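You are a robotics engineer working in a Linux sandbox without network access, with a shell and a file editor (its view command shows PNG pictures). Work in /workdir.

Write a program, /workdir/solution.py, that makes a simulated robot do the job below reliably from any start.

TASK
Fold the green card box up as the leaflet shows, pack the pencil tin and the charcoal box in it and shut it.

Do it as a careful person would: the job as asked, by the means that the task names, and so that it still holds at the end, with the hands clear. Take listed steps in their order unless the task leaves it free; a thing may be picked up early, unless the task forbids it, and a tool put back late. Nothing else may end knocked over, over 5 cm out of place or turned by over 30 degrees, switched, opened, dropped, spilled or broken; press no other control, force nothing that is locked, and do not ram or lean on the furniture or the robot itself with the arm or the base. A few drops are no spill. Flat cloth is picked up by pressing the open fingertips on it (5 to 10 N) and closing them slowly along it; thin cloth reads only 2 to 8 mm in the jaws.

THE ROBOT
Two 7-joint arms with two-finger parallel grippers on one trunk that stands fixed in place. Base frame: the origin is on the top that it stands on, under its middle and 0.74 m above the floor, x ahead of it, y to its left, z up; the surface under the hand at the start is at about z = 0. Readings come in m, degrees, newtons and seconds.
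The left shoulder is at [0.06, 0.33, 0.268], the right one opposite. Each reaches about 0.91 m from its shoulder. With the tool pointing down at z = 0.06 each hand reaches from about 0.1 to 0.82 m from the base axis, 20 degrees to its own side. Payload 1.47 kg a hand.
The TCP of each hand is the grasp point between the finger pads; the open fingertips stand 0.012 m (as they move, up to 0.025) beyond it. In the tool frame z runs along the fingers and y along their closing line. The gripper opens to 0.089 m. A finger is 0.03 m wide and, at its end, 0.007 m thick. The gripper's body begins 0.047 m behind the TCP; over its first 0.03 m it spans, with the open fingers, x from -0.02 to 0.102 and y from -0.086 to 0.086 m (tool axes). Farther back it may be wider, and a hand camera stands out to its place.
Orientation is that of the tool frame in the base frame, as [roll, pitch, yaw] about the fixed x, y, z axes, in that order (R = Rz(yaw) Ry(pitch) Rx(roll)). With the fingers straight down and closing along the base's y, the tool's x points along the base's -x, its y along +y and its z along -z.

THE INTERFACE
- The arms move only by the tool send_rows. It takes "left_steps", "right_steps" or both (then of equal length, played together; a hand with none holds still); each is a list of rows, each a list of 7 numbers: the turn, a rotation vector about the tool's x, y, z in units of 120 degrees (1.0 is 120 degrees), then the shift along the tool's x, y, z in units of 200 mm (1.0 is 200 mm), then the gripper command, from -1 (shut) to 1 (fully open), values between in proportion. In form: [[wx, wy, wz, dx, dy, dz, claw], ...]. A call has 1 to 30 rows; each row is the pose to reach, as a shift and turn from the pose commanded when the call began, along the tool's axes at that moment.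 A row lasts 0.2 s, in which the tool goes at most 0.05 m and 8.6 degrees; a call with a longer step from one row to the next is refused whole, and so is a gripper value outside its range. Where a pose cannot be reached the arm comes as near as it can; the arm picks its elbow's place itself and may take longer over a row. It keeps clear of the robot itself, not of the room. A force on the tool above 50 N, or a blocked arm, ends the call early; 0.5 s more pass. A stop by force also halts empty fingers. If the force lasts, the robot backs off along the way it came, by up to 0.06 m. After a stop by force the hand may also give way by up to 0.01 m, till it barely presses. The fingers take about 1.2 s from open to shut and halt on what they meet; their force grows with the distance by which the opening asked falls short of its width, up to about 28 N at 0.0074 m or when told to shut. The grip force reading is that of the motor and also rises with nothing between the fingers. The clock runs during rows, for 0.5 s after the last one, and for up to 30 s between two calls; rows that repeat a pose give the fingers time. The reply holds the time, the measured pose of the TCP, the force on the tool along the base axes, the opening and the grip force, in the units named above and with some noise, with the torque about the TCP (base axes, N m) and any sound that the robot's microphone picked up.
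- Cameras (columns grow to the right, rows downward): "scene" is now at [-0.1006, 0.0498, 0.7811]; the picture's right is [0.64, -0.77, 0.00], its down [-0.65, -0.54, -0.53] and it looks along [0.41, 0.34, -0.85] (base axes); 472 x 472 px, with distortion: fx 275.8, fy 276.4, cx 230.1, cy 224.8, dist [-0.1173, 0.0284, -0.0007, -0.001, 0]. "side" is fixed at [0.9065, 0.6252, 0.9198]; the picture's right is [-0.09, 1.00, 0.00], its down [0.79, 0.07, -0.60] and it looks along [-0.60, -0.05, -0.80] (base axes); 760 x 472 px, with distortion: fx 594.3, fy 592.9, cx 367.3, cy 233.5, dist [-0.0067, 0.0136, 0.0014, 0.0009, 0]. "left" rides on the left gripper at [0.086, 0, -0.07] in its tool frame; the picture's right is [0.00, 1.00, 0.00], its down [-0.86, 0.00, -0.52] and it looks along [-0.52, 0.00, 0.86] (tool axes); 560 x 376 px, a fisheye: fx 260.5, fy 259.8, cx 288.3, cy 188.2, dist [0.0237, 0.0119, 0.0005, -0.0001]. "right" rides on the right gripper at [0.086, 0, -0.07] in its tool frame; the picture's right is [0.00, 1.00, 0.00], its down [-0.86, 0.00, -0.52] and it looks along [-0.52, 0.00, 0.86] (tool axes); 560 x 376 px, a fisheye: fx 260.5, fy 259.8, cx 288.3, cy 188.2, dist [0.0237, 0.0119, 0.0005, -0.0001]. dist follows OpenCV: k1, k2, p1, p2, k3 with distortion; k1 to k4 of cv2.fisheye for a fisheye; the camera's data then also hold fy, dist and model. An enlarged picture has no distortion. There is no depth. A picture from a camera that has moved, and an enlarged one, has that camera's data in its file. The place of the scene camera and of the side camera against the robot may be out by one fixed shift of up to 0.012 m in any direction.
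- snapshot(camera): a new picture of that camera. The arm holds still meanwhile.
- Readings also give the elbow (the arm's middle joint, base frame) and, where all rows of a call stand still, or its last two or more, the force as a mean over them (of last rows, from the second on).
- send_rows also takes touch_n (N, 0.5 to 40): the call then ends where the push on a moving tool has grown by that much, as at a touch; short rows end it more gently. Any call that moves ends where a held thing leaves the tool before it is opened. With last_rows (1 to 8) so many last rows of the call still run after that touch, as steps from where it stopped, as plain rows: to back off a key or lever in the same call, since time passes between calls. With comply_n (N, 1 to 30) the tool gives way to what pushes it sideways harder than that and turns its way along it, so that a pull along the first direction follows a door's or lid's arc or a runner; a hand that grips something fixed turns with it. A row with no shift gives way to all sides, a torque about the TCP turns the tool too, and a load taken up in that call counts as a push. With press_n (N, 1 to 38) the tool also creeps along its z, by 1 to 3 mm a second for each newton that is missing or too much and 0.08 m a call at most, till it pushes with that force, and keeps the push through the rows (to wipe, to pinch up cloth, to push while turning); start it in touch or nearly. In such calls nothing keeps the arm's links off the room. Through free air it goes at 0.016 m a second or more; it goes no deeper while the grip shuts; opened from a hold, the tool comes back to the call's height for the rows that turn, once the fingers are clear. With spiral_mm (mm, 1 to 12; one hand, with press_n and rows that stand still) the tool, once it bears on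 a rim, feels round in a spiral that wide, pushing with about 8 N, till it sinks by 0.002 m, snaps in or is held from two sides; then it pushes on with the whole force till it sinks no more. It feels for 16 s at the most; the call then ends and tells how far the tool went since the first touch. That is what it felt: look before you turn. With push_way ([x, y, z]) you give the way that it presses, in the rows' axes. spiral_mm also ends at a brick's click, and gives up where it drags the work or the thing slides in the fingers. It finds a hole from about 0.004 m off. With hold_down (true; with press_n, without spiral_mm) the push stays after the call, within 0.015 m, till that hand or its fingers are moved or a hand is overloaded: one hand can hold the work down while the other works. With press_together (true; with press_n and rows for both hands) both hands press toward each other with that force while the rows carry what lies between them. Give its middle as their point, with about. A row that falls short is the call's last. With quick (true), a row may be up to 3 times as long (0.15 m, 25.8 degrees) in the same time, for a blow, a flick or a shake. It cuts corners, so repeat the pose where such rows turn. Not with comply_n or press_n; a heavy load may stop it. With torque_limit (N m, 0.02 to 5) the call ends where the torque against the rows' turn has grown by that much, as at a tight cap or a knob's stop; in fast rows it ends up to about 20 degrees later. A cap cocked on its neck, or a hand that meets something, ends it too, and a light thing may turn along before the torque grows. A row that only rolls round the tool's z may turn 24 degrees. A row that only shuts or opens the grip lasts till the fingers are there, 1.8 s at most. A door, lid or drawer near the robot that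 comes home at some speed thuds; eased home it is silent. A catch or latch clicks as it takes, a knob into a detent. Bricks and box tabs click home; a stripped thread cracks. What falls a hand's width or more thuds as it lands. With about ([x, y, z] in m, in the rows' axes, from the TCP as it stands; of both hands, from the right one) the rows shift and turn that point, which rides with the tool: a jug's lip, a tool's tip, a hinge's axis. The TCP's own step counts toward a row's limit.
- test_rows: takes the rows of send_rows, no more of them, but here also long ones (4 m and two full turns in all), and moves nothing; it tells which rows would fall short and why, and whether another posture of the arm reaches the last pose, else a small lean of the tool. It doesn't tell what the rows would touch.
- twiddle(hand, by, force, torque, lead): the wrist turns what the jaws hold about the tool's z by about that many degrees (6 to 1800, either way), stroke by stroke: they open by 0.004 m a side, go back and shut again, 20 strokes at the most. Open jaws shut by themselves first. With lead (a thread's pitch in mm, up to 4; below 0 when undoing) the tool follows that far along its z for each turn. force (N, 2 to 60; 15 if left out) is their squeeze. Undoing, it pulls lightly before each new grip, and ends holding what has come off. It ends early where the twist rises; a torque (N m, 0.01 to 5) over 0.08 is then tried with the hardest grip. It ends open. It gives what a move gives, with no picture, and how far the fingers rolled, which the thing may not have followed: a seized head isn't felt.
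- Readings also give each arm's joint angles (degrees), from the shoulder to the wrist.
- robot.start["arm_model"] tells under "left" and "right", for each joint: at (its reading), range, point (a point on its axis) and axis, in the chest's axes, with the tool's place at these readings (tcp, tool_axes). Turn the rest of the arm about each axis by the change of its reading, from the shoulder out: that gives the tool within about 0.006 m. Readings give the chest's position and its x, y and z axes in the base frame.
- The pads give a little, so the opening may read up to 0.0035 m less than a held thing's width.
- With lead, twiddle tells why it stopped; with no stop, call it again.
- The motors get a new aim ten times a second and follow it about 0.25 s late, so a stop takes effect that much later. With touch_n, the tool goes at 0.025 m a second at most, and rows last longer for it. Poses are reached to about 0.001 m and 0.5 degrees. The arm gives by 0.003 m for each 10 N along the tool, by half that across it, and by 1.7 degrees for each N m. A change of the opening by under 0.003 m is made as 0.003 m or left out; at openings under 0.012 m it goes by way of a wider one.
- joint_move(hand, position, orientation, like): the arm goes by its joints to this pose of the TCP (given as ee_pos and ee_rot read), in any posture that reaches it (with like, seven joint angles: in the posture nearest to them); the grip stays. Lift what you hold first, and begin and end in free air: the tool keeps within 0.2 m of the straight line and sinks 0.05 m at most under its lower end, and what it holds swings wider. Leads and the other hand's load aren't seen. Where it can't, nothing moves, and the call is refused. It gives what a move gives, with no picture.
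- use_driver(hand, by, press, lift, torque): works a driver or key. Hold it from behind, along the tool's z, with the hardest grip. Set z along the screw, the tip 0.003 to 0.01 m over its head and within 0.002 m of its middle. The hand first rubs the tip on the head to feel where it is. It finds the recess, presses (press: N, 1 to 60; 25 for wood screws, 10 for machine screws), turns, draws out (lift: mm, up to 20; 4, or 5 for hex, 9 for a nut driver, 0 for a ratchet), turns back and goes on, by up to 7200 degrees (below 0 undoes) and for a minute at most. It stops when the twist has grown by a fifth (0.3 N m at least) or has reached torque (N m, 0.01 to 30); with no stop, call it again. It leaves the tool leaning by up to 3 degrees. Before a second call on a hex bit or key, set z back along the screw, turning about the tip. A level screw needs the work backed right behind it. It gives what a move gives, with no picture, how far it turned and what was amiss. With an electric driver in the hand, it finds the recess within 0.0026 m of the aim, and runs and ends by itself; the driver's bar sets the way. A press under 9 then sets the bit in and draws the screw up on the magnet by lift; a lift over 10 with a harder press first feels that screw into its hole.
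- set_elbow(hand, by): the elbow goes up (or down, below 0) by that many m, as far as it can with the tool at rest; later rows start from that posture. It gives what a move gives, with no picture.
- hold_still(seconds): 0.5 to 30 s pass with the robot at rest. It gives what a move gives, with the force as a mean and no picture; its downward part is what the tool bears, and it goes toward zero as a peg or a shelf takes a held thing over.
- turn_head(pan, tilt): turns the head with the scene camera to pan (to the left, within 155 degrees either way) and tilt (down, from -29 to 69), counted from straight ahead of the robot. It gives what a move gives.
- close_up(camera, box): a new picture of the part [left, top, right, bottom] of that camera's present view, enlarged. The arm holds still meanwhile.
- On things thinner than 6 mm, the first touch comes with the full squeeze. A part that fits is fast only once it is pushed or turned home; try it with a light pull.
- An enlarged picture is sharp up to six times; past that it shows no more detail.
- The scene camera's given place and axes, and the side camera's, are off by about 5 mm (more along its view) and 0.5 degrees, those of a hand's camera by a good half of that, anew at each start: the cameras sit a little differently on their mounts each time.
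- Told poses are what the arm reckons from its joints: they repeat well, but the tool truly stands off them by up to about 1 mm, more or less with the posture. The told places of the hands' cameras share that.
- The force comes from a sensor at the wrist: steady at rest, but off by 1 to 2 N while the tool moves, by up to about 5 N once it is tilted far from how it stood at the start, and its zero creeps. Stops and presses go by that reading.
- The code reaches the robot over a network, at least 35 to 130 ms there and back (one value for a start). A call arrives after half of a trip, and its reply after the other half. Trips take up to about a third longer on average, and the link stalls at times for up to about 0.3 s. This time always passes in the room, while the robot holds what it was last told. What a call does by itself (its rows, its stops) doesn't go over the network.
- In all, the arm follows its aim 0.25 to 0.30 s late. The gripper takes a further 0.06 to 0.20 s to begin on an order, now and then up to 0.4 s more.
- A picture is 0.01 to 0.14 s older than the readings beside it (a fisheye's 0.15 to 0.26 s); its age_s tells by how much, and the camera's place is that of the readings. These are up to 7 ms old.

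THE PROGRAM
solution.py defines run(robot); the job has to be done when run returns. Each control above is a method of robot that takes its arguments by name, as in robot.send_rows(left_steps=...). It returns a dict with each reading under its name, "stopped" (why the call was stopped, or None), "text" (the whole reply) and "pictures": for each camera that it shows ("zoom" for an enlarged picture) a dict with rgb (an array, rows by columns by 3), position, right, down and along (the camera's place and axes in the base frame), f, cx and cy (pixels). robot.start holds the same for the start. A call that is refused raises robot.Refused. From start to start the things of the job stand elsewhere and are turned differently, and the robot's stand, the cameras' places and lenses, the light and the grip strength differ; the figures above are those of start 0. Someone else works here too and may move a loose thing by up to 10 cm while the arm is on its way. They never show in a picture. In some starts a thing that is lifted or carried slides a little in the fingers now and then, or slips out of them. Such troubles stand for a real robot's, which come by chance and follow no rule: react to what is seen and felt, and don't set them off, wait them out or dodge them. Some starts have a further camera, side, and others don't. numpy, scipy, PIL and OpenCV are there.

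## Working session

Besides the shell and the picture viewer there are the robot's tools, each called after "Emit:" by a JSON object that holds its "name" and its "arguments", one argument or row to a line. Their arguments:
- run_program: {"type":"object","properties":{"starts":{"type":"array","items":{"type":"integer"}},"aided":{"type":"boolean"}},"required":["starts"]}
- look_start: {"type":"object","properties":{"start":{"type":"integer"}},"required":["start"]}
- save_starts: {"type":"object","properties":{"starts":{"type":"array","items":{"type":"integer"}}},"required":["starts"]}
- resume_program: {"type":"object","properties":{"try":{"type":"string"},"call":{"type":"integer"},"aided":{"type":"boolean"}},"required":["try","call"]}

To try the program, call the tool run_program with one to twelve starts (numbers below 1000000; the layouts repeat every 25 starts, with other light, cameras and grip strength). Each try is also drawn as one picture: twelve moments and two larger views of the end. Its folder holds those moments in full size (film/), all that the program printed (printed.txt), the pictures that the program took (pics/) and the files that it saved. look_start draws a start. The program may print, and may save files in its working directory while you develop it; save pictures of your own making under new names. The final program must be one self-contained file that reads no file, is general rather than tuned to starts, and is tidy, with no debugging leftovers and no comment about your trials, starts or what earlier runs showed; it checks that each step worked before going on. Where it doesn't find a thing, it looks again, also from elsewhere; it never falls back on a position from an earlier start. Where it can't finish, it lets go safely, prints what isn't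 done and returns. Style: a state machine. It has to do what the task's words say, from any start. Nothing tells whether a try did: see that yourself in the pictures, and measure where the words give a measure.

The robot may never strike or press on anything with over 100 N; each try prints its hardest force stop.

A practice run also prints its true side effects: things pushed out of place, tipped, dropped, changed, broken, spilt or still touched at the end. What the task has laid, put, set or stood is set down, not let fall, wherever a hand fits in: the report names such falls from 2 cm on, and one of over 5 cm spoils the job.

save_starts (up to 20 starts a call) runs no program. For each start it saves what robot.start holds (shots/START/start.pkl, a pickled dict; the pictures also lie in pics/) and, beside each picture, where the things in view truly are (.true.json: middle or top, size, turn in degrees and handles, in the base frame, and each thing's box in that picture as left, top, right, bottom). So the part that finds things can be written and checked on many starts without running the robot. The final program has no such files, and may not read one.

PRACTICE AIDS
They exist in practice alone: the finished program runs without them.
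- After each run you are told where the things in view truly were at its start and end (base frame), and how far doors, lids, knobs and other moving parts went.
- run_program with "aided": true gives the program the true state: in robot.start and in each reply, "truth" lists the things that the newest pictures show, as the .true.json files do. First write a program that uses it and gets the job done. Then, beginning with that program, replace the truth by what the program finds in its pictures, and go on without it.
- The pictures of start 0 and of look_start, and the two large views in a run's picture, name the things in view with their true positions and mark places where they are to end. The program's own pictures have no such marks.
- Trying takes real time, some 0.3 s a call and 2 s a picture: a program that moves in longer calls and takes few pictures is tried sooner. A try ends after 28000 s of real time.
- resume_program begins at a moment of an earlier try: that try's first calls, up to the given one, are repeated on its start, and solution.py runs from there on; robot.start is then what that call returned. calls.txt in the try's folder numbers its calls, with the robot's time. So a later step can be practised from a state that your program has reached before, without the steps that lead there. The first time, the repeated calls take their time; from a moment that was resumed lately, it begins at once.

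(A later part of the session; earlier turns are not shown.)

Emit:
{"name": "run_program", "arguments": {
  "starts": [205,213,218,224,220,222,221,209,210,214,216,201],
  "aided": true
}}

```text
start 205: the program ran to its end; ended at 102 s after 90 calls; force stops 0; side effects: none; picture: runs/088_start205/film.png
truly, at the start (base frame, m): green card box middle [0.016, 0.558, 0.002], turned -177.0 degrees; pencil tin middle [0.021, 0.814, 0.009], turned 29.0 degrees; green card box inside top [0.016, 0.556, 0.003], turned -177.0 degrees; charcoal box middle [0.08, 0.156, 0.009], turned -84.0 degrees; green card box leaflet middle [0.363, 0.364, 0.133], turned -80.0 degrees; green card box left back ear middle [0.133, 0.458, 0.002], turned to 0.0 degrees (shut 90.0, open 0.0); green card box left lid wing middle [0.129, 0.353, 0.002], turned to 0.0 degrees (shut 90.0, open 0.0); green card box left side middle [0.127, 0.564, 0.002], turned to 0.0 degrees (shut 90.0, open 0.0); green card box left front ear middle [0.121, 0.671, 0.002], turned to -0.0 degrees (shut 90.0, open 0.0); green card box back wall middle [0.022, 0.451, 0.002], turned to -0.0 degrees (shut 90.0, open 0.0); green card box lid middle [0.028, 0.351, 0.002], turned to 0.0 degrees (shut 90.0, open 0.0)
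truly, at the end (base frame, m): green card box middle [0.016, 0.558, 0.002], turned -177.0 degrees; pencil tin middle [0.021, 0.814, 0.009], turned 29.0 degrees; green card box inside top [0.016, 0.556, 0.003], turned -177.0 degrees; charcoal box middle [0.08, 0.156, 0.009], turned -84.0 degrees; green card box leaflet middle [0.363, 0.364, 0.133], turned -80.0 degrees; green card box left back ear middle [0.133, 0.458, 0.002], turned to 0.0 degrees (shut 90.0, open 0.0); green card box left lid wing middle [0.129, 0.353, 0.002], turned to 0.0 degrees (shut 90.0, open 0.0); green card box left side middle [0.127, 0.564, 0.002], turned to 0.0 degrees (shut 90.0, open 0.0)
truly, parts that move: green card box left back ear turns from 90 (shut) to 0 (open) degrees: 0 at the start, 0 to 0 on the way, 0 at the end; green card box left lid wing turns from 90 (shut) to 0 (open) degrees: 0 at the start, 0 to 0 on the way, 0 at the end; green card box left side turns from 90 (shut) to 0 (open) degrees: 0 at the start, 0 to 0 on the way, 0 at the end; green card box left front ear turns from 90 (shut) to 0 (open) degrees: -0 at the start, -0 to -0 on the way, -0 at the end; green card box back wall turns from 90 (shut) to 0 (open) degrees: -0 at the start, -0 to -0 on the way, -0 at the end; green card box lid turns from 90 (shut) to 0 (open) degrees: 0 at the start, 0 to 0 on the way, 0 at the end
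# TROUBLE at 58 in survey: the table and the leaflet are not to be seen
# TROUBLE at 73 in survey: the table and the leaflet are not to be seen
# TROUBLE at 88 in survey: the table and the leaflet are not to be seen
# END missing ['right side', 'left side', 'right back ear', 'left back ear', 'right front ear', 'left front ear', 'front

start 213: the program ran to its end; ended at 1218 s after 655 calls; force stops 0; side effects: none; picture: runs/088_start213/film.png
truly, at the start (base frame, m): green card box middle [0.289, 0.44, 0.002], turned 147.0 degrees; pencil tin middle [0.483, 0.658, 0.009], turned -178.0 degrees; green card box inside top [0.288, 0.439, 0.003], turned 147.0 degrees; charcoal box middle [0.049, 0.122, 0.009], turned -61.0 degrees; green card box leaflet middle [0.384, 0.119, 0.133], turned -138.0 degrees; green card box left lid wing middle [0.261, 0.209, 0.002], turned to 0.0 degrees (shut 90.0, open 0.0); green card box front wall middle [0.347, 0.53, 0.002], turned to -0.0 degrees (shut 90.0, open 0.0); green card box wall top middle [0.362, 0.553, 0.002], turned to -0.0 degrees (shut 90.0, open 0.0); green card box inner wall middle [0.376, 0.577, 0.002], turned to 0.0 degrees (shut 90.0, open 0.0); green card box left front ear middle [0.441, 0.471, 0.002], turned to -0.0 degrees (shut 90.0, open 0.0); green card box left back ear middle [0.326, 0.292, 0.002], turned to 0.0 degrees (shut 90.0, open 0.0); green card box right front ear middle [0.254, 0.591, 0.002], turned to -0.0 degrees (shut 90.0, open 0.0); green card box left side middle [0.383, 0.381, 0.002], turned to 0.0 degrees (shut 90.0, open 0.0); green card box right side middle [0.196, 0.5, 0.002], turned to 0.0 degrees (shut 90.0, open 0.0); green card box lid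 flap middle [0.126, 0.185, 0.002], turned to 0.0 degrees (shut 90.0, open 0.0); green card box lid middle [0.178, 0.266, 0.002], turned to 0.0 degrees (shut 90.0, open 0.0)
truly, at the end (base frame, m): green card box middle [0.248, 0.428, 0.002], turned 14.0 degrees; pencil tin middle [0.254, 0.404, 0.012], turned -166.0 degrees; green card box inside top [0.248, 0.429, 0.003], turned 14.0 degrees; charcoal box middle [0.235, 0.467, 0.012], turned 14.0 degrees; green card box wall top middle [0.268, 0.352, 0.051], turned to 82.5 degrees (shut 90.0, open 0.0); green card box lid middle [0.247, 0.433, 0.047], turned to 92.9 degrees (shut 90.0, open 0.0); green card box front wall middle [0.269, 0.348, 0.026], turned to 89.5 degrees (shut 90.0, open 0.0); green card box inner wall middle [0.267, 0.355, 0.027], turned to 96.6 degrees (shut 90.0, open 0.0); green card box lid flap middle [0.266, 0.359, 0.024], turned to 87.3 degrees (shut 90.0, open 0.0); green card box left front ear middle [0.212, 0.337, 0.026], turned to 89.6 degrees (shut 90.0, open 0.0); green card box right front ear middle [0.324, 0.366, 0.026], turned to 89.6 degrees (shut 90.0, open 0.0); green card box back wall middle [0.228, 0.507, 0.026], turned to 89.6 degrees (shut 90.0, open 0.0); green card box left back ear middle [0.171, 0.489, 0.026], turned to 89.6 degrees (shut 90.0, open 0.0); green card box right back ear middle [0.286, 0.518, 0.026], turned to 89.6 degrees (shut 90.0, open 0.0); green card box left lid wing middle [0.169, 0.41, 0.028], turned to 91.5 degrees (shut 90.0, open 0.0); green card box right lid wing middle [0.327, 0.451, 0.028], turned to 90.4 degrees (shut 90.0, open 0.0)
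truly, parts that move: green card box left lid wing turns from 90 (shut) to 0 (open) degrees: 0 at the start, 0 to 154.4 on the way, 91.5 at the end; green card box front wall turns from 90 (shut) to 0 (open) degrees: -0 at the start, -0.1 to 90.6 on the way, 89.5 at the end; green card box wall top turns from 90 (shut) to 0 (open) degrees: -0 at the start, -0 to 97.8 on the way, 82.5 at the end; green card box inner wall turns from 90 (shut) to 0 (open) degrees: 0 at the start, -0.7 to 109.6 on the way, 96.6 at the end; green card box left front ear turns from 90 (shut) to 0 (open) degrees: -0 at the start, -27.9 to 156.4 on the way, 89.6 at the end; green card box left back ear turns from 90 (shut) to 0 (open) degrees: 0 at the start, -27.9 to 156.8 on the way, 89.6 at the end; green card box right front ear turns from 90 (shut) to 0 (open) degrees: -0 at the start, -30.1 to 156.7 on the way, 89.6 at the end; green card box left side turns from 90 (shut) to 0 (open) degrees: 0 at the start, 0 to 146.7 on the way, 88.9 at the end
# END missing [] t=1218 calls=655 wall=1603 cpu=193 leaflet (0,0,0.0)

start 218: the program ran to its end; ended at 1078 s after 634 calls; force stops 0; side effects: none; picture: runs/088_start218/film.png
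truly, at the start (base frame, m): green card box middle [0.289, 0.377, 0.002], turned 104.0 degrees; pencil tin middle [0.525, 0.588, 0.009], turned -128.0 degrees; green card box inside top [0.288, 0.376, 0.003], turned 104.0 degrees; charcoal box middle [0.101, 0.093, 0.009], turned -55.0 degrees; green card box leaflet middle [0.55, 0.147, 0.133], turned -151.0 degrees; green card box right side middle [0.263, 0.485, 0.002], turned to 0.0 degrees (shut 90.0, open 0.0); green card box right back ear middle [0.16, 0.459, 0.002], turned to 0.0 degrees (shut 90.0, open 0.0); green card box right front ear middle [0.368, 0.51, 0.002], turned to -0.0 degrees (shut 90.0, open 0.0); green card box left side middle [0.316, 0.269, 0.002], turned to 0.0 degrees (shut 90.0, open 0.0); green card box left front ear middle [0.42, 0.294, 0.002], turned to -0.0 degrees (shut 90.0, open 0.0); green card box right lid wing middle [0.061, 0.425, 0.002], turned to 0.0 degrees (shut 90.0, open 0.0); green card box left back ear middle [0.213, 0.244, 0.002], turned to 0.0 degrees (shut 90.0, open 0.0)
truly, at the end (base frame, m): green card box middle [0.476, 0.441, 0.002], turned 144.0 degrees; pencil tin middle [0.49, 0.46, 0.012], turned -36.0 degrees; green card box inside top [0.475, 0.44, 0.003], turned 144.0 degrees; charcoal box middle [0.452, 0.408, 0.012], turned -36.0 degrees; green card box wall top middle [0.522, 0.505, 0.051], turned to 82.2 degrees (shut 90.0, open 0.0); green card box lid middle [0.472, 0.436, 0.047], turned to 94.2 degrees (shut 90.0, open 0.0); green card box front wall middle [0.524, 0.507, 0.026], turned to 89.5 degrees (shut 90.0, open 0.0); green card box inner wall middle [0.52, 0.502, 0.027], turned to 96.9 degrees (shut 90.0, open 0.0); green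 card box lid flap middle [0.517, 0.498, 0.024], turned to 85.6 degrees (shut 90.0, open 0.0); green card box left front ear middle [0.568, 0.471, 0.026], turned to 89.6 degrees (shut 90.0, open 0.0); green card box right front ear middle [0.475, 0.538, 0.026], turned to 89.6 degrees (shut 90.0, open 0.0); green card box back wall middle [0.427, 0.374, 0.026], turned to 88.1 degrees (shut 90.0, open 0.0); green card box left back ear middle [0.478, 0.344, 0.026], turned to 91.2 degrees (shut 90.0, open 0.0); green card box right back ear middle [0.382, 0.413, 0.026], turned to 91.1 degrees (shut 90.0, open 0.0); green card box left lid wing middle [0.539, 0.39, 0.028], turned to 93.0 degrees (shut 90.0, open 0.0); green card box right lid wing middle [0.407, 0.485, 0.028], turned to 92.2 degrees (shut 90.0, open 0.0)
truly, parts that move: green card box right side turns from 90 (shut) to 0 (open) degrees: 0 at the start, 0 to 147.6 on the way, 88.9 at the end; green card box right back ear turns from 90 (shut) to 0 (open) degrees: 0 at the start, -31.3 to 158.8 on the way, 91.1 at the end; green card box right front ear turns from 90 (shut) to 0 (open) degrees: -0 at the start, -31.4 to 159.4 on the way, 89.6 at the end; green card box left side turns from 90 (shut) to 0 (open) degrees: 0 at the start, 0 to 148.7 on the way, 89.2 at the end; green card box left front ear turns from 90 (shut) to 0 (open) degrees: -0 at the start, -36.2 to 156.5 on the way, 89.6 at the end; green card box right lid wing turns from 90 (shut) to 0 (open) degrees: 0 at the start, 0 to 155.1 on the way, 92.2 at the end; green card box left back ear turns from 90 (shut) to 0 (open) degrees: 0 at the start, -36.1 to 157.1 on the way, 91.2 at the end; green card box front wall turns from 90 (shut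) to 0 (open) degrees: -0 at the start, -0.1 to 90.6 on the way, 89.5 at the end
# END missing [] t=1078 calls=634 wall=1370 cpu=132 leaflet (0,0,0.0)

start 224: the program ran to its end; ended at 1255 s after 698 calls; force stops 0; side effects: none; picture: runs/088_start224/film.png
truly, at the start (base frame, m): green card box middle [0.373, 0.474, 0.002], turned 111.0 degrees; pencil tin middle [0.598, 0.605, 0.009], turned 126.0 degrees; green card box inside top [0.372, 0.473, 0.003], turned 111.0 degrees; charcoal box middle [0.089, 0.09, 0.009], turned 162.0 degrees; green card box left side middle [0.413, 0.37, 0.002], turned to 0.0 degrees (shut 90.0, open 0.0); green card box front wall middle [0.472, 0.512, 0.002], turned to -0.0 degrees (shut 90.0, open 0.0); green card box left front ear middle [0.514, 0.409, 0.002], turned to -0.0 degrees (shut 90.0, open 0.0); green card box wall top middle [0.498, 0.522, 0.002], turned to -0.0 degrees (shut 90.0, open 0.0); green card box left back ear middle [0.315, 0.332, 0.002], turned to 0.0 degrees (shut 90.0, open 0.0); green card box back wall middle [0.274, 0.435, 0.002], turned to -0.0 degrees (shut 90.0, open 0.0); green card box leaflet middle [0.433, 0.169, 0.133], turned -142.0 degrees; green card box inner wall middle [0.524, 0.532, 0.002], turned to 0.0 degrees (shut 90.0, open 0.0); green card box right side middle [0.333, 0.577, 0.002], turned to 0.0 degrees (shut 90.0, open 0.0); green card box right front ear middle [0.433, 0.616, 0.002], turned to -0.0 degrees (shut 90.0, open 0.0); green card box right back ear middle [0.234, 0.539, 0.002], turned to 0.0 degrees (shut 90.0, open 0.0); green card box lid middle [0.18, 0.398, 0.002], turned to 0.0 degrees (shut 90.0, open 0.0)
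truly, at the end (base frame, m): green card box middle [0.227, 0.446, 0.002], turned 18.0 degrees; pencil tin middle [0.232, 0.422, 0.012], turned 18.0 degrees; green card box inside top [0.227, 0.448, 0.003], turned 18.0 degrees; charcoal box middle [0.214, 0.482, 0.012], turned -162.0 degrees; green card box wall top middle [0.251, 0.371, 0.051], turned to 82.5 degrees (shut 90.0, open 0.0); green card box lid middle [0.226, 0.451, 0.047], turned to 93.2 degrees (shut 90.0, open 0.0); green card box front wall middle [0.252, 0.368, 0.026], turned to 89.5 degrees (shut 90.0, open 0.0); green card box inner wall middle [0.25, 0.375, 0.027], turned to 96.6 degrees (shut 90.0, open 0.0); green card box lid flap middle [0.249, 0.379, 0.024], turned to 86.9 degrees (shut 90.0, open 0.0); green card box right front ear middle [0.306, 0.389, 0.026], turned to 89.6 degrees (shut 90.0, open 0.0); green card box left front ear middle [0.196, 0.354, 0.026], turned to 89.6 degrees (shut 90.0, open 0.0); green card box back wall middle [0.202, 0.524, 0.026], turned to 89.3 degrees (shut 90.0, open 0.0); green card box left back ear middle [0.147, 0.503, 0.026], turned to 89.5 degrees (shut 90.0, open 0.0); green card box right back ear middle [0.26, 0.539, 0.026], turned to 90.1 degrees (shut 90.0, open 0.0); green card box left lid wing middle [0.149, 0.425, 0.028], turned to 92.2 degrees (shut 90.0, open 0.0); green card box right lid wing middle [0.304, 0.474, 0.028], turned to 91.7 degrees (shut 90.0, open 0.0)
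truly, parts that move: green card box left side turns from 90 (shut) to 0 (open) degrees: 0 at the start, 0 to 145.7 on the way, 88.9 at the end; green card box front wall turns from 90 (shut) to 0 (open) degrees: -0 at the start, -0.1 to 90.6 on the way, 89.5 at the end; green card box left front ear turns from 90 (shut) to 0 (open) degrees: -0 at the start, -26.4 to 157.2 on the way, 89.6 at the end; green card box wall top turns from 90 (shut) to 0 (open) degrees: -0 at the start, -0 to 97.8 on the way, 82.5 at the end; green card box left back ear turns from 90 (shut) to 0 (open) degrees: 0 at the start, -26.4 to 157.2 on the way, 89.5 at the end; green card box back wall turns from 90 (shut) to 0 (open) degrees: -0 at the start, -0.2 to 90.5 on the way, 89.3 at the end; green card box inner wall turns from 90 (shut) to 0 (open) degrees: 0 at the start, 0 to 109.3 on the way, 96.6 at the end; green card box right side turns from 90 (shut) to 0 (open) degrees: 0 at the start, 0 to 157.6 on the way, 90.2 at the end
# END missing [] t=1255 calls=698 wall=1691 cpu=248 leaflet (0,0,0.0)

start 220: the program ran to its end; ended at 968 s after 562 calls; force stops 0; side effects: none; picture: runs/088_start220/film.png
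truly, at the start (base frame, m): green card box middle [0.344, 0.386, 0.002], turned 105.0 degrees; pencil tin middle [0.614, 0.641, 0.009], turned 149.0 degrees; green card box inside top [0.342, 0.385, 0.003], turned 105.0 degrees; charcoal box middle [0.151, 0.165, 0.009], turned 166.0 degrees; green card box right side middle [0.315, 0.493, 0.002], turned to 0.0 degrees (shut 90.0, open 0.0); green card box right front ear middle [0.418, 0.521, 0.002], turned to -0.0 degrees (shut 90.0, open 0.0); green card box front wall middle [0.446, 0.414, 0.002], turned to -0.0 degrees (shut 90.0, open 0.0); green card box right back ear middle [0.213, 0.465, 0.002], turned to 0.0 degrees (shut 90.0, open 0.0); green card box wall top middle [0.473, 0.421, 0.002], turned to -0.0 degrees (shut 90.0, open 0.0); green card box inner wall middle [0.5, 0.428, 0.002], turned to 0.0 degrees (shut 90.0, open 0.0); green card box back wall middle [0.241, 0.358, 0.002], turned to -0.0 degrees (shut 90.0, open 0.0); green card box leaflet middle [0.665, 0.273, 0.133], turned -144.0 degrees; green card box left side middle [0.373, 0.279, 0.002], turned to 0.0 degrees (shut 90.0, open 0.0); green card box left front ear middle [0.477, 0.307, 0.002], turned to -0.0 degrees (shut 90.0, open 0.0); green card box right lid wing middle [0.114, 0.428, 0.002], turned to 0.0 degrees (shut 90.0, open 0.0); green card box lid middle [0.144, 0.331, 0.002], turned to 0.0 degrees (shut 90.0, open 0.0)
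truly, at the end (base frame, m): green card box middle [0.467, 0.451, 0.002], turned 144.0 degrees; pencil tin middle [0.478, 0.472, 0.012], turned 143.0 degrees; green card box inside top [0.466, 0.45, 0.003], turned 144.0 degrees; charcoal box middle [0.443, 0.417, 0.012], turned 144.0 degrees; green card box lid middle [0.463, 0.446, 0.047], turned to 94.0 degrees (shut 90.0, open 0.0); green card box wall top middle [0.512, 0.515, 0.051], turned to 81.9 degrees (shut 90.0, open 0.0); green card box back wall middle [0.419, 0.385, 0.026], turned to 88.5 degrees (shut 90.0, open 0.0); green card box inner wall middle [0.51, 0.512, 0.027], turned to 97.2 degrees (shut 90.0, open 0.0); green card box front wall middle [0.514, 0.518, 0.026], turned to 89.5 degrees (shut 90.0, open 0.0); green card box left front ear middle [0.559, 0.482, 0.026], turned to 89.6 degrees (shut 90.0, open 0.0); green card box lid flap middle [0.508, 0.509, 0.024], turned to 85.9 degrees (shut 90.0, open 0.0); green card box left back ear middle [0.47, 0.354, 0.026], turned to 91.2 degrees (shut 90.0, open 0.0); green card box right back ear middle [0.373, 0.422, 0.026], turned to 89.9 degrees (shut 90.0, open 0.0); green card box left lid wing middle [0.531, 0.401, 0.028], turned to 91.8 degrees (shut 90.0, open 0.0); green card box right lid wing middle [0.398, 0.496, 0.028], turned to 91.9 degrees (shut 90.0, open 0.0); green card box left side middle [0.537, 0.401, 0.026], turned to 89.6 degrees (shut 90.0, open 0.0)
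truly, parts that move: green card box right side turns from 90 (shut) to 0 (open) degrees: 0 at the start, 0 to 150.5 on the way, 89.6 at the end; green card box right front ear turns from 90 (shut) to 0 (open) degrees: -0 at the start, -43.4 to 158.1 on the way, 89.6 at the end; green card box front wall turns from 90 (shut) to 0 (open) degrees: -0 at the start, -0.1 to 90.6 on the way, 89.5 at the end; green card box right back ear turns from 90 (shut) to 0 (open) degrees: 0 at the start, -43.4 to 157.1 on the way, 89.9 at the end; green card box wall top turns from 90 (shut) to 0 (open) degrees: -0 at the start, -0 to 97.5 on the way, 81.9 at the end; green card box inner wall turns from 90 (shut) to 0 (open) degrees: 0 at the start, 0 to 109.2 on the way, 97.2 at the end; green card box back wall turns from 90 (shut) to 0 (open) degrees: -0 at the start, -1.9 to 90.6 on the way, 88.5 at the end; green card box left side turns from 90 (shut) to 0 (open) degrees: 0 at the start, 0 to 146.7 on the way, 89.6 at the end
# END missing [] t=968 calls=562 wall=1224 cpu=93 leaflet (0,0,0.0)

start 222: the program ran to its end; ended at 1046 s after 627 calls; force stops 0; side effects: none; picture: runs/088_start222/film.png
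truly, at the start (base frame, m): green card box middle [0.412, 0.491, 0.002], turned 136.0 degrees; pencil tin middle [0.615, 0.704, 0.009], turned 160.0 degrees; green card box inside top [0.411, 0.49, 0.003], turned 136.0 degrees; charcoal box middle [0.159, 0.185, 0.009], turned 87.0 degrees; green card box back wall middle [0.339, 0.415, 0.002], turned to -0.0 degrees (shut 90.0, open 0.0); green card box front wall middle [0.486, 0.568, 0.002], turned to -0.0 degrees (shut 90.0, open 0.0); green card box right side middle [0.332, 0.568, 0.002], turned to 0.0 degrees (shut 90.0, open 0.0); green card box left side middle [0.493, 0.414, 0.002], turned to 0.0 degrees (shut 90.0, open 0.0); green card box wall top middle [0.505, 0.588, 0.002], turned to -0.0 degrees (shut 90.0, open 0.0); green card box right back ear middle [0.259, 0.492, 0.002], turned to 0.0 degrees (shut 90.0, open 0.0); green card box right front ear middle [0.407, 0.646, 0.002], turned to -0.0 degrees (shut 90.0, open 0.0); green card box left back ear middle [0.419, 0.338, 0.002], turned to 0.0 degrees (shut 90.0, open 0.0); green card box left front ear middle [0.567, 0.492, 0.002], turned to -0.0 degrees (shut 90.0, open 0.0); green card box left lid wing middle [0.339, 0.27, 0.002], turned to 0.0 degrees (shut 90.0, open 0.0); green card box inner wall middle [0.524, 0.608, 0.002], turned to -0.0 degrees (shut 90.0, open 0.0); green card box leaflet middle [0.654, 0.32, 0.133], turned -132.0 degrees
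truly, at the end (base frame, m): green card box middle [0.435, 0.46, 0.002], turned 143.0 degrees; pencil tin middle [0.451, 0.478, 0.012], turned 143.0 degrees; green card box inside top [0.434, 0.459, 0.003], turned 143.0 degrees; charcoal box middle [0.414, 0.425, 0.012], turned 143.0 degrees; green card box wall top middle [0.482, 0.523, 0.051], turned to 84.0 degrees (shut 90.0, open 0.0); green card box lid middle [0.431, 0.454, 0.048], turned to 94.3 degrees (shut 90.0, open 0.0); green card box front wall middle [0.484, 0.525, 0.026], turned to 89.4 degrees (shut 90.0, open 0.0); green card box inner wall middle [0.48, 0.52, 0.027], turned to 95.1 degrees (shut 90.0, open 0.0); green card box lid flap middle [0.477, 0.516, 0.025], turned to 85.5 degrees (shut 90.0, open 0.0); green card box left front ear middle [0.528, 0.488, 0.026], turned to 89.6 degrees (shut 90.0, open 0.0); green card box right front ear middle [0.436, 0.557, 0.026], turned to 89.6 degrees (shut 90.0, open 0.0); green card box back wall middle [0.385, 0.394, 0.026], turned to 87.9 degrees (shut 90.0, open 0.0); green card box left back ear middle [0.436, 0.362, 0.026], turned to 91.7 degrees (shut 90.0, open 0.0); green card box right back ear middle [0.341, 0.434, 0.026], turned to 92.2 degrees (shut 90.0, open 0.0); green card box left lid wing middle [0.498, 0.407, 0.029], turned to 91.2 degrees (shut 90.0, open 0.0); green card box right lid wing middle [0.367, 0.506, 0.029], turned to 91.1 degrees (shut 90.0, open 0.0)
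truly, parts that move: green card box back wall turns from 90 (shut) to 0 (open) degrees: -0 at the start, -1.9 to 90.7 on the way, 87.9 at the end; green card box front wall turns from 90 (shut) to 0 (open) degrees: -0 at the start, -0.1 to 90.7 on the way, 89.4 at the end; green card box right side turns from 90 (shut) to 0 (open) degrees: 0 at the start, 0 to 146.5 on the way, 89 at the end; green card box left side turns from 90 (shut) to 0 (open) degrees: 0 at the start, 0 to 146.7 on the way, 89 at the end; green card box wall top turns from 90 (shut) to 0 (open) degrees: -0 at the start, -0 to 97.9 on the way, 84 at the end; green card box right back ear turns from 90 (shut) to 0 (open) degrees: 0 at the start, -27.9 to 158.6 on the way, 92.2 at the end; green card box right front ear turns from 90 (shut) to 0 (open) degrees: -0 at the start, -27.9 to 157.4 on the way, 89.6 at the end; green card box left back ear turns from 90 (shut) to 0 (open) degrees: 0 at the start, -27.9 to 156.7 on the way, 91.7 at the end
# TROUBLE at 173 in clear: the charcoal box has been moved
# TROUBLE at 184 in crease: something has been moved
# TROUBLE at 533 in pack: the charcoal box has been moved
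# END missing [] t=1046 calls=627 wall=1363 cpu=112 leaflet (0,0,0.0)

start 221: the program ran to its end; ended at 1201 s after 686 calls; force stops 0; side effects: none; picture: runs/088_start221/film.png
truly, at the start (base frame, m): green card box middle [0.308, 0.415, 0.002], turned 108.0 degrees; pencil tin middle [0.556, 0.553, 0.009], turned 174.0 degrees; green card box inside top [0.307, 0.415, 0.003], turned 108.0 degrees; charcoal box middle [0.033, 0.152, 0.009], turned 71.0 degrees; green card box leaflet middle [0.565, 0.157, 0.133], turned -132.0 degrees; green card box right back ear middle [0.174, 0.489, 0.002], turned to 0.0 degrees (shut 90.0, open 0.0); green card box left side middle [0.342, 0.309, 0.002], turned to 0.0 degrees (shut 90.0, open 0.0); green card box left front ear middle [0.444, 0.342, 0.002], turned to -0.0 degrees (shut 90.0, open 0.0); green card box right lid wing middle [0.077, 0.448, 0.002], turned to 0.0 degrees (shut 90.0, open 0.0); green card box right side middle [0.275, 0.521, 0.002], turned to 0.0 degrees (shut 90.0, open 0.0); green card box left back ear middle [0.241, 0.278, 0.002], turned to 0.0 degrees (shut 90.0, open 0.0); green card box right front ear middle [0.377, 0.554, 0.002], turned to -0.0 degrees (shut 90.0, open 0.0)
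truly, at the end (base frame, m): green card box middle [0.495, 0.428, 0.002], turned 138.0 degrees; pencil tin middle [0.517, 0.44, 0.012], turned -43.0 degrees; green card box inside top [0.493, 0.427, 0.003], turned 138.0 degrees; charcoal box middle [0.471, 0.394, 0.012], turned 137.0 degrees; green card box wall top middle [0.548, 0.486, 0.051], turned to 81.4 degrees (shut 90.0, open 0.0); green card box lid middle [0.49, 0.423, 0.047], turned to 94.5 degrees (shut 90.0, open 0.0); green card box front wall middle [0.55, 0.488, 0.026], turned to 89.5 degrees (shut 90.0, open 0.0); green card box inner wall middle [0.545, 0.483, 0.027], turned to 97.6 degrees (shut 90.0, open 0.0); green card box lid flap middle [0.542, 0.48, 0.024], turned to 85.3 degrees (shut 90.0, open 0.0); green card box left front ear middle [0.59, 0.447, 0.026], turned to 89.6 degrees (shut 90.0, open 0.0); green card box right front ear middle [0.505, 0.525, 0.026], turned to 89.6 degrees (shut 90.0, open 0.0); green card box back wall middle [0.439, 0.367, 0.026], turned to 88.0 degrees (shut 90.0, open 0.0); green card box left back ear middle [0.485, 0.33, 0.026], turned to 89.5 degrees (shut 90.0, open 0.0); green card box right back ear middle [0.399, 0.411, 0.026], turned to 91.5 degrees (shut 90.0, open 0.0); green card box left lid wing middle [0.551, 0.37, 0.028], turned to 93.2 degrees (shut 90.0, open 0.0); green card box right lid wing middle [0.431, 0.48, 0.028], turned to 91.4 degrees (shut 90.0, open 0.0)
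truly, parts that move: green card box right back ear turns from 90 (shut) to 0 (open) degrees: 0 at the start, -46.5 to 158.3 on the way, 91.5 at the end; green card box left side turns from 90 (shut) to 0 (open) degrees: 0 at the start, 0 to 146.6 on the way, 89.6 at the end; green card box left front ear turns from 90 (shut) to 0 (open) degrees: -0 at the start, -27.9 to 158.2 on the way, 89.6 at the end; green card box right lid wing turns from 90 (shut) to 0 (open) degrees: 0 at the start, 0 to 154 on the way, 91.4 at the end; green card box right side turns from 90 (shut) to 0 (open) degrees: 0 at the start, 0 to 151.3 on the way, 89.8 at the end; green card box left back ear turns from 90 (shut) to 0 (open) degrees: 0 at the start, -27.9 to 157.7 on the way, 89.5 at the end; green card box right front ear turns from 90 (shut) to 0 (open) degrees: -0 at the start, -46.5 to 156.9 on the way, 89.6 at the end; green card box front wall turns from 90 (shut) to 0 (open) degrees: -0 at the start, -0.1 to 90.6 on the way, 89.5 at the end
# TROUBLE at 501 in pack: the fingers came down on the pencil tin
# TROUBLE at 520 in pack: the pencil tin has been moved
# TROUBLE at 543 in pack: the left arm was stopped: stopped in row 3 (left hand): the held thing left the tool; the comm
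# END missing [] t=1201 calls=686 wall=1475 cpu=120 leaflet (0,0,0.0)

start 209: the program ran to its end; ended at 1479 s after 839 calls; force stops 0; side effects: none; picture: runs/088_start209/film.png
truly, at the start (base frame, m): green card box middle [0.341, 0.448, 0.002], turned 154.0 degrees; pencil tin middle [0.495, 0.704, 0.009], turned 146.0 degrees; green card box inside top [0.34, 0.446, 0.003], turned 154.0 degrees; charcoal box middle [0.04, 0.147, 0.009], turned -39.0 degrees; green card box leaflet middle [0.472, 0.162, 0.133], turned -129.0 degrees; green card box right front ear middle [0.288, 0.593, 0.002], turned to -0.0 degrees (shut 90.0, open 0.0); green card box left lid wing middle [0.34, 0.214, 0.002], turned to 0.0 degrees (shut 90.0, open 0.0); green card box right side middle [0.241, 0.496, 0.002], turned to 0.0 degrees (shut 90.0, open 0.0); green card box lid flap middle [0.208, 0.174, 0.002], turned to 0.0 degrees (shut 90.0, open 0.0); green card box lid middle [0.251, 0.261, 0.002], turned to 0.0 degrees (shut 90.0, open 0.0); green card box left back ear middle [0.395, 0.304, 0.002], turned to 0.0 degrees (shut 90.0, open 0.0); green card box right back ear middle [0.195, 0.401, 0.002], turned to 0.0 degrees (shut 90.0, open 0.0)
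truly, at the end (base frame, m): green card box middle [0.409, 0.496, 0.002], turned 147.0 degrees; pencil tin middle [0.426, 0.513, 0.012], turned 148.0 degrees; green card box inside top [0.409, 0.495, 0.003], turned 147.0 degrees; charcoal box middle [0.389, 0.463, 0.012], turned -32.0 degrees; green card box wall top middle [0.452, 0.562, 0.051], turned to 82.1 degrees (shut 90.0, open 0.0); green card box lid middle [0.406, 0.49, 0.047], turned to 94.5 degrees (shut 90.0, open 0.0); green card box front wall middle [0.453, 0.565, 0.026], turned to 89.5 degrees (shut 90.0, open 0.0); green card box inner wall middle [0.45, 0.559, 0.027], turned to 96.9 degrees (shut 90.0, open 0.0); green card box lid flap middle [0.447, 0.555, 0.024], turned to 85.3 degrees (shut 90.0, open 0.0); green card box right front ear middle [0.403, 0.593, 0.026], turned to 89.6 degrees (shut 90.0, open 0.0); green card box left front ear middle [0.499, 0.532, 0.025], turned to 89.6 degrees (shut 90.0, open 0.0); green card box back wall middle [0.365, 0.427, 0.026], turned to 87.9 degrees (shut 90.0, open 0.0); green card box left back ear middle [0.417, 0.399, 0.025], turned to 90.9 degrees (shut 90.0, open 0.0); green card box right back ear middle [0.318, 0.462, 0.026], turned to 90.0 degrees (shut 90.0, open 0.0); green card box left lid wing middle [0.475, 0.449, 0.028], turned to 92.9 degrees (shut 90.0, open 0.0); green card box right lid wing middle [0.338, 0.536, 0.028], turned to 90.6 degrees (shut 90.0, open 0.0)
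truly, parts that move: green card box right front ear turns from 90 (shut) to 0 (open) degrees: -0 at the start, -27.9 to 160.1 on the way, 89.6 at the end; green card box left lid wing turns from 90 (shut) to 0 (open) degrees: 0 at the start, 0 to 156.3 on the way, 92.9 at the end; green card box right side turns from 90 (shut) to 0 (open) degrees: 0 at the start, 0 to 146.7 on the way, 88.9 at the end; green card box lid flap turns from 90 (shut) to 0 (open) degrees: 0 at the start, 0 to 115.6 on the way, 85.3 at the end; green card box lid turns from 90 (shut) to 0 (open) degrees: 0 at the start, -0.8 to 94.5 on the way, 94.5 at the end; green card box left back ear turns from 90 (shut) to 0 (open) degrees: 0 at the start, -59.9 to 156.6 on the way, 90.9 at the end; green card box right back ear turns from 90 (shut) to 0 (open) degrees: 0 at the start, -27.9 to 157.3 on the way, 90 at the end; green card box front wall turns from 90 (shut) to 0 (open) degrees: -0 at the start, -0.1 to 90.5 on the way, 89.5 at the end
# TROUBLE at 647 in pack: the charcoal box has been moved
# TROUBLE at 672 in pack: the right arm was stopped: stopped in row 9 (left hand): the arm was blocked (arm near the oth
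# TROUBLE at 712 in pack: the right arm finds no clear way
# END missing [] t=1479 calls=839 wall=1726 cpu=199 leaflet (0,0,0.0)

start 210: the program ran to its end; ended at 1313 s after 721 calls; force stops 0; side effects: none; picture: runs/088_start210/film.png
truly, at the start (base frame, m): green card box middle [0.368, 0.472, 0.002], turned 168.0 degrees; pencil tin middle [0.614, 0.692, 0.009], turned -17.0 degrees; green card box inside top [0.368, 0.47, 0.003], turned 168.0 degrees; charcoal box middle [0.121, 0.204, 0.009], turned -1.0 degrees; green card box left lid wing middle [0.422, 0.244, 0.002], turned to 0.0 degrees (shut 90.0, open 0.0); green card box lid flap middle [0.303, 0.175, 0.002], turned to 0.0 degrees (shut 90.0, open 0.0); green card box lid middle [0.324, 0.269, 0.002], turned to 0.0 degrees (shut 90.0, open 0.0); green card box front wall middle [0.391, 0.575, 0.002], turned to -0.0 degrees (shut 90.0, open 0.0); green card box leaflet middle [0.694, 0.276, 0.133], turned -121.0 degrees; green card box wall top middle [0.397, 0.603, 0.002], turned to -0.0 degrees (shut 90.0, open 0.0); green card box left front ear middle [0.499, 0.553, 0.002], turned to -0.0 degrees (shut 90.0, open 0.0); green card box inner wall middle [0.402, 0.629, 0.002], turned to 0.0 degrees (shut 90.0, open 0.0); green card box left side middle [0.477, 0.448, 0.002], turned to 0.0 degrees (shut 90.0, open 0.0); green card box left back ear middle [0.454, 0.345, 0.002], turned to 0.0 degrees (shut 90.0, open 0.0); green card box right front ear middle [0.282, 0.6, 0.002], turned to -0.0 degrees (shut 90.0, open 0.0); green card box right side middle [0.259, 0.495, 0.002], turned to 0.0 degrees (shut 90.0, open 0.0)
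truly, at the end (base frame, m): green card box middle [0.357, 0.493, 0.002], turned 178.0 degrees; pencil tin middle [0.352, 0.516, 0.012], turned 179.0 degrees; green card box inside top [0.357, 0.491, 0.003], turned 178.0 degrees; charcoal box middle [0.355, 0.452, 0.012], turned -1.0 degrees; green card box wall top middle [0.359, 0.572, 0.051], turned to 82.5 degrees (shut 90.0, open 0.0); green card box lid middle [0.357, 0.487, 0.047], turned to 93.5 degrees (shut 90.0, open 0.0); green card box front wall middle [0.359, 0.575, 0.026], turned to 89.5 degrees (shut 90.0, open 0.0); green card box inner wall middle [0.359, 0.568, 0.027], turned to 96.6 degrees (shut 90.0, open 0.0); green card box lid flap middle [0.359, 0.564, 0.024], turned to 86.5 degrees (shut 90.0, open 0.0); green card box right front ear middle [0.302, 0.573, 0.026], turned to 89.6 degrees (shut 90.0, open 0.0); green card box left front ear middle [0.417, 0.57, 0.026], turned to 89.6 degrees (shut 90.0, open 0.0); green card box back wall middle [0.355, 0.411, 0.026], turned to 89.0 degrees (shut 90.0, open 0.0); green card box right back ear middle [0.296, 0.417, 0.026], turned to 91.8 degrees (shut 90.0, open 0.0); green card box left back ear middle [0.414, 0.413, 0.026], turned to 89.5 degrees (shut 90.0, open 0.0); green card box right lid wing middle [0.275, 0.492, 0.028], turned to 90.5 degrees (shut 90.0, open 0.0); green card box right side middle [0.271, 0.495, 0.026], turned to 89.9 degrees (shut 90.0, open 0.0)
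truly, parts that move: green card box left lid wing turns from 90 (shut) to 0 (open) degrees: 0 at the start, 0 to 154.6 on the way, 91.7 at the end; green card box lid flap turns from 90 (shut) to 0 (open) degrees: 0 at the start, 0 to 114.3 on the way, 86.5 at the end; green card box lid turns from 90 (shut) to 0 (open) degrees: 0 at the start, -0.8 to 93.5 on the way, 93.5 at the end; green card box front wall turns from 90 (shut) to 0 (open) degrees: -0 at the start, -0.1 to 90.6 on the way, 89.5 at the end; green card box wall top turns from 90 (shut) to 0 (open) degrees: -0 at the start, -0 to 97.5 on the way, 82.5 at the end; green card box left front ear turns from 90 (shut) to 0 (open) degrees: -0 at the start, -31.7 to 157.3 on the way, 89.6 at the end; green card box inner wall turns from 90 (shut) to 0 (open) degrees: 0 at the start, 0 to 109.9 on the way, 96.6 at the end; green card box left side turns from 90 (shut) to 0 (open) degrees: 0 at the start, 0 to 147.7 on the way, 88.9 at the end
# TROUBLE at 547 in pack: the charcoal box has been moved
# TROUBLE at 589 in pack: the right arm finds no clear way
# TROUBLE at 620 in pack: the right arm finds no clear way
# END missing [] t=1313 calls=721 wall=1806 cpu=308 leaflet (0,0,0.0)

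start 214: the program ran to its end; ended at 1553 s after 880 calls; force stops 0; side effects: none; picture: runs/088_start214/film.png
truly, at the start (base frame, m): green card box middle [0.261, 0.435, 0.002], turned 122.0 degrees; pencil tin middle [0.49, 0.646, 0.009], turned -146.0 degrees; green card box inside top [0.259, 0.434, 0.003], turned 122.0 degrees; charcoal box middle [0.09, 0.142, 0.009], turned 155.0 degrees; green card box leaflet middle [0.399, 0.173, 0.133], turned -139.0 degrees; green card box right side middle [0.203, 0.53, 0.002], turned to 0.0 degrees (shut 90.0, open 0.0); green card box right back ear middle [0.113, 0.474, 0.002], turned to 0.0 degrees (shut 90.0, open 0.0); green card box right front ear middle [0.294, 0.586, 0.002], turned to -0.0 degrees (shut 90.0, open 0.0); green card box right lid wing middle [0.029, 0.411, 0.002], turned to 0.0 degrees (shut 90.0, open 0.0); green card box left back ear middle [0.229, 0.285, 0.002], turned to 0.0 degrees (shut 90.0, open 0.0); green card box left side middle [0.319, 0.341, 0.002], turned to 0.0 degrees (shut 90.0, open 0.0); green card box back wall middle [0.17, 0.38, 0.002], turned to -0.0 degrees (shut 90.0, open 0.0); green card box left lid wing middle [0.135, 0.239, 0.002], turned to 0.0 degrees (shut 90.0, open 0.0); green card box front wall middle [0.351, 0.491, 0.002], turned to -0.0 degrees (shut 90.0, open 0.0); green card box wall top middle [0.375, 0.506, 0.002], turned to -0.0 degrees (shut 90.0, open 0.0)
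truly, at the end (base frame, m): green card box middle [0.216, 0.436, 0.002], turned 15.0 degrees; pencil tin middle [0.218, 0.414, 0.012], turned -165.0 degrees; green card box inside top [0.215, 0.438, 0.003], turned 15.0 degrees; charcoal box middle [0.208, 0.475, 0.012], turned -165.0 degrees; green card box wall top middle [0.236, 0.36, 0.051], turned to 81.6 degrees (shut 90.0, open 0.0); green card box lid middle [0.214, 0.441, 0.047], turned to 92.5 degrees (shut 90.0, open 0.0); green card box front wall middle [0.237, 0.357, 0.026], turned to 89.5 degrees (shut 90.0, open 0.0); green card box inner wall middle [0.235, 0.364, 0.027], turned to 97.5 degrees (shut 90.0, open 0.0); green card box lid flap middle [0.234, 0.367, 0.024], turned to 87.7 degrees (shut 90.0, open 0.0); green card box left front ear middle [0.181, 0.345, 0.026], turned to 89.6 degrees (shut 90.0, open 0.0); green card box right front ear middle [0.292, 0.375, 0.026], turned to 89.6 degrees (shut 90.0, open 0.0); green card box back wall middle [0.194, 0.515, 0.026], turned to 90.0 degrees (shut 90.0, open 0.0); green card box right back ear middle [0.252, 0.527, 0.026], turned to 89.6 degrees (shut 90.0, open 0.0); green card box left back ear middle [0.138, 0.496, 0.026], turned to 89.6 degrees (shut 90.0, open 0.0); green card box right lid wing middle [0.294, 0.46, 0.028], turned to 90.3 degrees (shut 90.0, open 0.0); green card box left lid wing middle [0.136, 0.418, 0.028], turned to 92.1 degrees (shut 90.0, open 0.0)
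truly, parts that move: green card box right side turns from 90 (shut) to 0 (open) degrees: 0 at the start, 0 to 146.1 on the way, 88.9 at the end; green card box right back ear turns from 90 (shut) to 0 (open) degrees: 0 at the start, -27.6 to 159.8 on the way, 89.6 at the end; green card box right front ear turns from 90 (shut) to 0 (open) degrees: -0 at the start, -27.7 to 156.3 on the way, 89.6 at the end; green card box right lid wing turns from 90 (shut) to 0 (open) degrees: 0 at the start, 0 to 152.4 on the way, 90.3 at the end; green card box left back ear turns from 90 (shut) to 0 (open) degrees: 0 at the start, -29.3 to 155.8 on the way, 89.6 at the end; green card box left side turns from 90 (shut) to 0 (open) degrees: 0 at the start, 0 to 147.1 on the way, 88.9 at the end; green card box back wall turns from 90 (shut) to 0 (open) degrees: -0 at the start, -0.3 to 90.5 on the way, 90 at the end; green card box left lid wing turns from 90 (shut) to 0 (open) degrees: 0 at the start, 0 to 155.3 on the way, 92.1 at the end
# TROUBLE at 329 in crease: the right arm finds no clear way
# TROUBLE at 780 in pack: the charcoal box has been moved
# TROUBLE at 796 in pack: the charcoal box has been moved
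# END missing [] t=1553 calls=880 wall=1857 cpu=263 leaflet (0,0,0.0)

start 216: the program ran to its end; ended at 1410 s after 841 calls; force stops 0; side effects: none; picture: runs/088_start216/film.png
truly, at the start (base frame, m): green card box middle [0.341, 0.477, 0.002], turned 112.0 degrees; pencil tin middle [0.595, 0.679, 0.009], turned 78.0 degrees; green card box inside top [0.34, 0.476, 0.003], turned 112.0 degrees; charcoal box middle [0.076, 0.196, 0.009], turned 179.0 degrees; green card box leaflet middle [0.491, 0.2, 0.133], turned -145.0 degrees; green card box right back ear middle [0.202, 0.54, 0.002], turned to 0.0 degrees (shut 90.0, open 0.0); green card box right lid wing middle [0.108, 0.492, 0.002], turned to 0.0 degrees (shut 90.0, open 0.0); green card box right side middle [0.3, 0.58, 0.002], turned to 0.0 degrees (shut 90.0, open 0.0); green card box lid middle [0.149, 0.4, 0.002], turned to 0.0 degrees (shut 90.0, open 0.0); green card box back wall middle [0.243, 0.437, 0.002], turned to -0.0 degrees (shut 90.0, open 0.0); green card box right front ear middle [0.4, 0.619, 0.002], turned to -0.0 degrees (shut 90.0, open 0.0); green card box left side middle [0.383, 0.373, 0.002], turned to 0.0 degrees (shut 90.0, open 0.0); green card box left back ear middle [0.284, 0.334, 0.002], turned to 0.0 degrees (shut 90.0, open 0.0); green card box lid flap middle [0.059, 0.364, 0.002], turned to 0.0 degrees (shut 90.0, open 0.0)
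truly, at the end (base frame, m): green card box middle [0.377, 0.486, 0.002], turned 148.0 degrees; pencil tin middle [0.391, 0.506, 0.012], turned 148.0 degrees; green card box inside top [0.376, 0.485, 0.003], turned 148.0 degrees; charcoal box middle [0.355, 0.454, 0.012], turned 149.0 degrees; green card box wall top middle [0.419, 0.553, 0.051], turned to 82.6 degrees (shut 90.0, open 0.0); green card box lid middle [0.374, 0.481, 0.047], turned to 93.6 degrees (shut 90.0, open 0.0); green card box front wall middle [0.42, 0.556, 0.026], turned to 89.5 degrees (shut 90.0, open 0.0); green card box inner wall middle [0.417, 0.55, 0.027], turned to 96.5 degrees (shut 90.0, open 0.0); green card box lid flap middle [0.415, 0.546, 0.024], turned to 86.4 degrees (shut 90.0, open 0.0); green card box left front ear middle [0.467, 0.523, 0.026], turned to 89.6 degrees (shut 90.0, open 0.0); green card box right front ear middle [0.37, 0.583, 0.026], turned to 89.6 degrees (shut 90.0, open 0.0); green card box back wall middle [0.334, 0.417, 0.026], turned to 88.9 degrees (shut 90.0, open 0.0); green card box left back ear middle [0.386, 0.39, 0.026], turned to 91.7 degrees (shut 90.0, open 0.0); green card box right back ear middle [0.285, 0.451, 0.026], turned to 89.5 degrees (shut 90.0, open 0.0); green card box left lid wing middle [0.445, 0.44, 0.028], turned to 90.8 degrees (shut 90.0, open 0.0); green card box left side middle [0.451, 0.441, 0.026], turned to 89.6 degrees (shut 90.0, open 0.0)
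truly, parts that move: green card box right back ear turns from 90 (shut) to 0 (open) degrees: 0 at the start, -35.8 to 157.1 on the way, 89.5 at the end; green card box right lid wing turns from 90 (shut) to 0 (open) degrees: 0 at the start, 0 to 155.1 on the way, 92.1 at the end; green card box right side turns from 90 (shut) to 0 (open) degrees: 0 at the start, 0 to 148.6 on the way, 89.6 at the end; green card box lid turns from 90 (shut) to 0 (open) degrees: 0 at the start, -0.8 to 93.6 on the way, 93.6 at the end; green card box back wall turns from 90 (shut) to 0 (open) degrees: -0 at the start, -1.9 to 90.6 on the way, 88.9 at the end; green card box right front ear turns from 90 (shut) to 0 (open) degrees: -0 at the start, -35.8 to 156 on the way, 89.6 at the end; green card box left side turns from 90 (shut) to 0 (open) degrees: 0 at the start, 0 to 146.6 on the way, 89.6 at the end; green card box left back ear turns from 90 (shut) to 0 (open) degrees: 0 at the start, -27.9 to 158.8 on the way, 91.7 at the end
/workdir/dev.py:54: RuntimeWarning: Mean of empty slice.
  print(f"  {N[0]} trk {''.join((s.hand or 's')[0] for s in shots)} {st(fit.state)} n={fit.found.sum()} f={fit.found.mean():.2f} sd={fit.spreads[:2].max()*1000:.1f},{fit.spreads[2]:.2f}",*[f"{ab(w)}={fit.state[CREASE[w]]:.0f}~{fit.spreads[CREASE[w]]:.1f}{tuple(map(int,fit.count(w)))}" for w in (sol.sets_of(worked)[0][:2] if worked else [])],f"{time.process_time()-t:.0f}s")
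  ret = ret.dtype.type(ret / rcount)
# TROUBLE at 659 in pack: the charcoal box has been moved
# TROUBLE at 694 in pack: the charcoal box has been moved
# TROUBLE at 723 in pack: the charcoal box has been moved
# END missing [] t=1410 calls=841 wall=1622 cpu=155 leaflet (0,0,0.0)

start 201: the program ran to its end; ended at 1966 s after 933 calls; force stops 0; side effects: none; picture: runs/088_start201/film.png
truly, at the start (base frame, m): green card box middle [0.122, -0.154, 0.002], turned -173.0 degrees; pencil tin middle [0.03, 0.145, 0.009], turned -52.0 degrees; green card box inside top [0.122, -0.156, 0.003], turned -173.0 degrees; charcoal box middle [0.04, -0.566, 0.009], turned 146.0 degrees; green card box leaflet middle [0.414, -0.231, 0.133], turned -85.0 degrees; green card box left front ear middle [0.22, -0.035, 0.002], turned to -0.0 degrees (shut 90.0, open 0.0); green card box left side middle [0.232, -0.141, 0.002], turned to 0.0 degrees (shut 90.0, open 0.0); green card box left back ear middle [0.245, -0.246, 0.002], turned to 0.0 degrees (shut 90.0, open 0.0); green card box front wall middle [0.109, -0.049, 0.002], turned to -0.0 degrees (shut 90.0, open 0.0); green card box wall top middle [0.106, -0.021, 0.002], turned to -0.0 degrees (shut 90.0, open 0.0); green card box inner wall middle [0.103, 0.006, 0.002], turned to 0.0 degrees (shut 90.0, open 0.0); green card box back wall middle [0.134, -0.26, 0.002], turned to -0.0 degrees (shut 90.0, open 0.0); green card box left lid wing middle [0.247, -0.351, 0.002], turned to 0.0 degrees (shut 90.0, open 0.0); green card box lid flap middle [0.158, -0.456, 0.002], turned to 0.0 degrees (shut 90.0, open 0.0)
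truly, at the end (base frame, m): green card box middle [0.308, 0.261, 0.002], turned 28.0 degrees; pencil tin middle [0.313, 0.237, 0.012], turned -152.0 degrees; green card box inside top [0.307, 0.262, 0.003], turned 28.0 degrees; charcoal box middle [0.287, 0.295, 0.012], turned 28.0 degrees; green card box wall top middle [0.345, 0.192, 0.051], turned to 84.4 degrees (shut 90.0, open 0.0); green card box lid middle [0.305, 0.267, 0.047], turned to 94.7 degrees (shut 90.0, open 0.0); green card box front wall middle [0.347, 0.189, 0.026], turned to 89.4 degrees (shut 90.0, open 0.0); green card box inner wall middle [0.343, 0.195, 0.027], turned to 94.7 degrees (shut 90.0, open 0.0); green card box lid flap middle [0.341, 0.199, 0.024], turned to 85.0 degrees (shut 90.0, open 0.0); green card box right front ear middle [0.395, 0.219, 0.026], turned to 89.6 degrees (shut 90.0, open 0.0); green card box left front ear middle [0.295, 0.165, 0.025], turned to 89.6 degrees (shut 90.0, open 0.0); green card box back wall middle [0.269, 0.334, 0.026], turned to 87.7 degrees (shut 90.0, open 0.0); green card box right back ear middle [0.323, 0.357, 0.026], turned to 90.5 degrees (shut 90.0, open 0.0); green card box left back ear middle [0.22, 0.302, 0.025], turned to 90.9 degrees (shut 90.0, open 0.0); green card box right lid wing middle [0.378, 0.303, 0.028], turned to 91.4 degrees (shut 90.0, open 0.0); green card box left lid wing middle [0.234, 0.226, 0.028], turned to 91.6 degrees (shut 90.0, open 0.0)
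truly, parts that move: green card box left front ear turns from 90 (shut) to 0 (open) degrees: -0 at the start, -65.8 to 157.4 on the way, 89.6 at the end; green card box left side turns from 90 (shut) to 0 (open) degrees: 0 at the start, 0 to 156.9 on the way, 91.3 at the end; green card box left back ear turns from 90 (shut) to 0 (open) degrees: 0 at the start, -65.7 to 159.9 on the way, 90.9 at the end; green card box front wall turns from 90 (shut) to 0 (open) degrees: -0 at the start, -0.1 to 90.7 on the way, 89.4 at the end; green card box wall top turns from 90 (shut) to 0 (open) degrees: -0 at the start, -0 to 98.3 on the way, 84.4 at the end; green card box inner wall turns from 90 (shut) to 0 (open) degrees: 0 at the start, 0 to 109.2 on the way, 94.7 at the end; green card box back wall turns from 90 (shut) to 0 (open) degrees: -0 at the start, -1.7 to 90.6 on the way, 87.7 at the end; green card box left lid wing turns from 90 (shut) to 0 (open) degrees: 0 at the start, 0 to 154.5 on the way, 91.6 at the end
# TROUBLE at 276 in crease: the right arm finds no clear way
# END missing [] t=1966 calls=933 wall=2359 cpu=523 leaflet (0,0,0.0)
```

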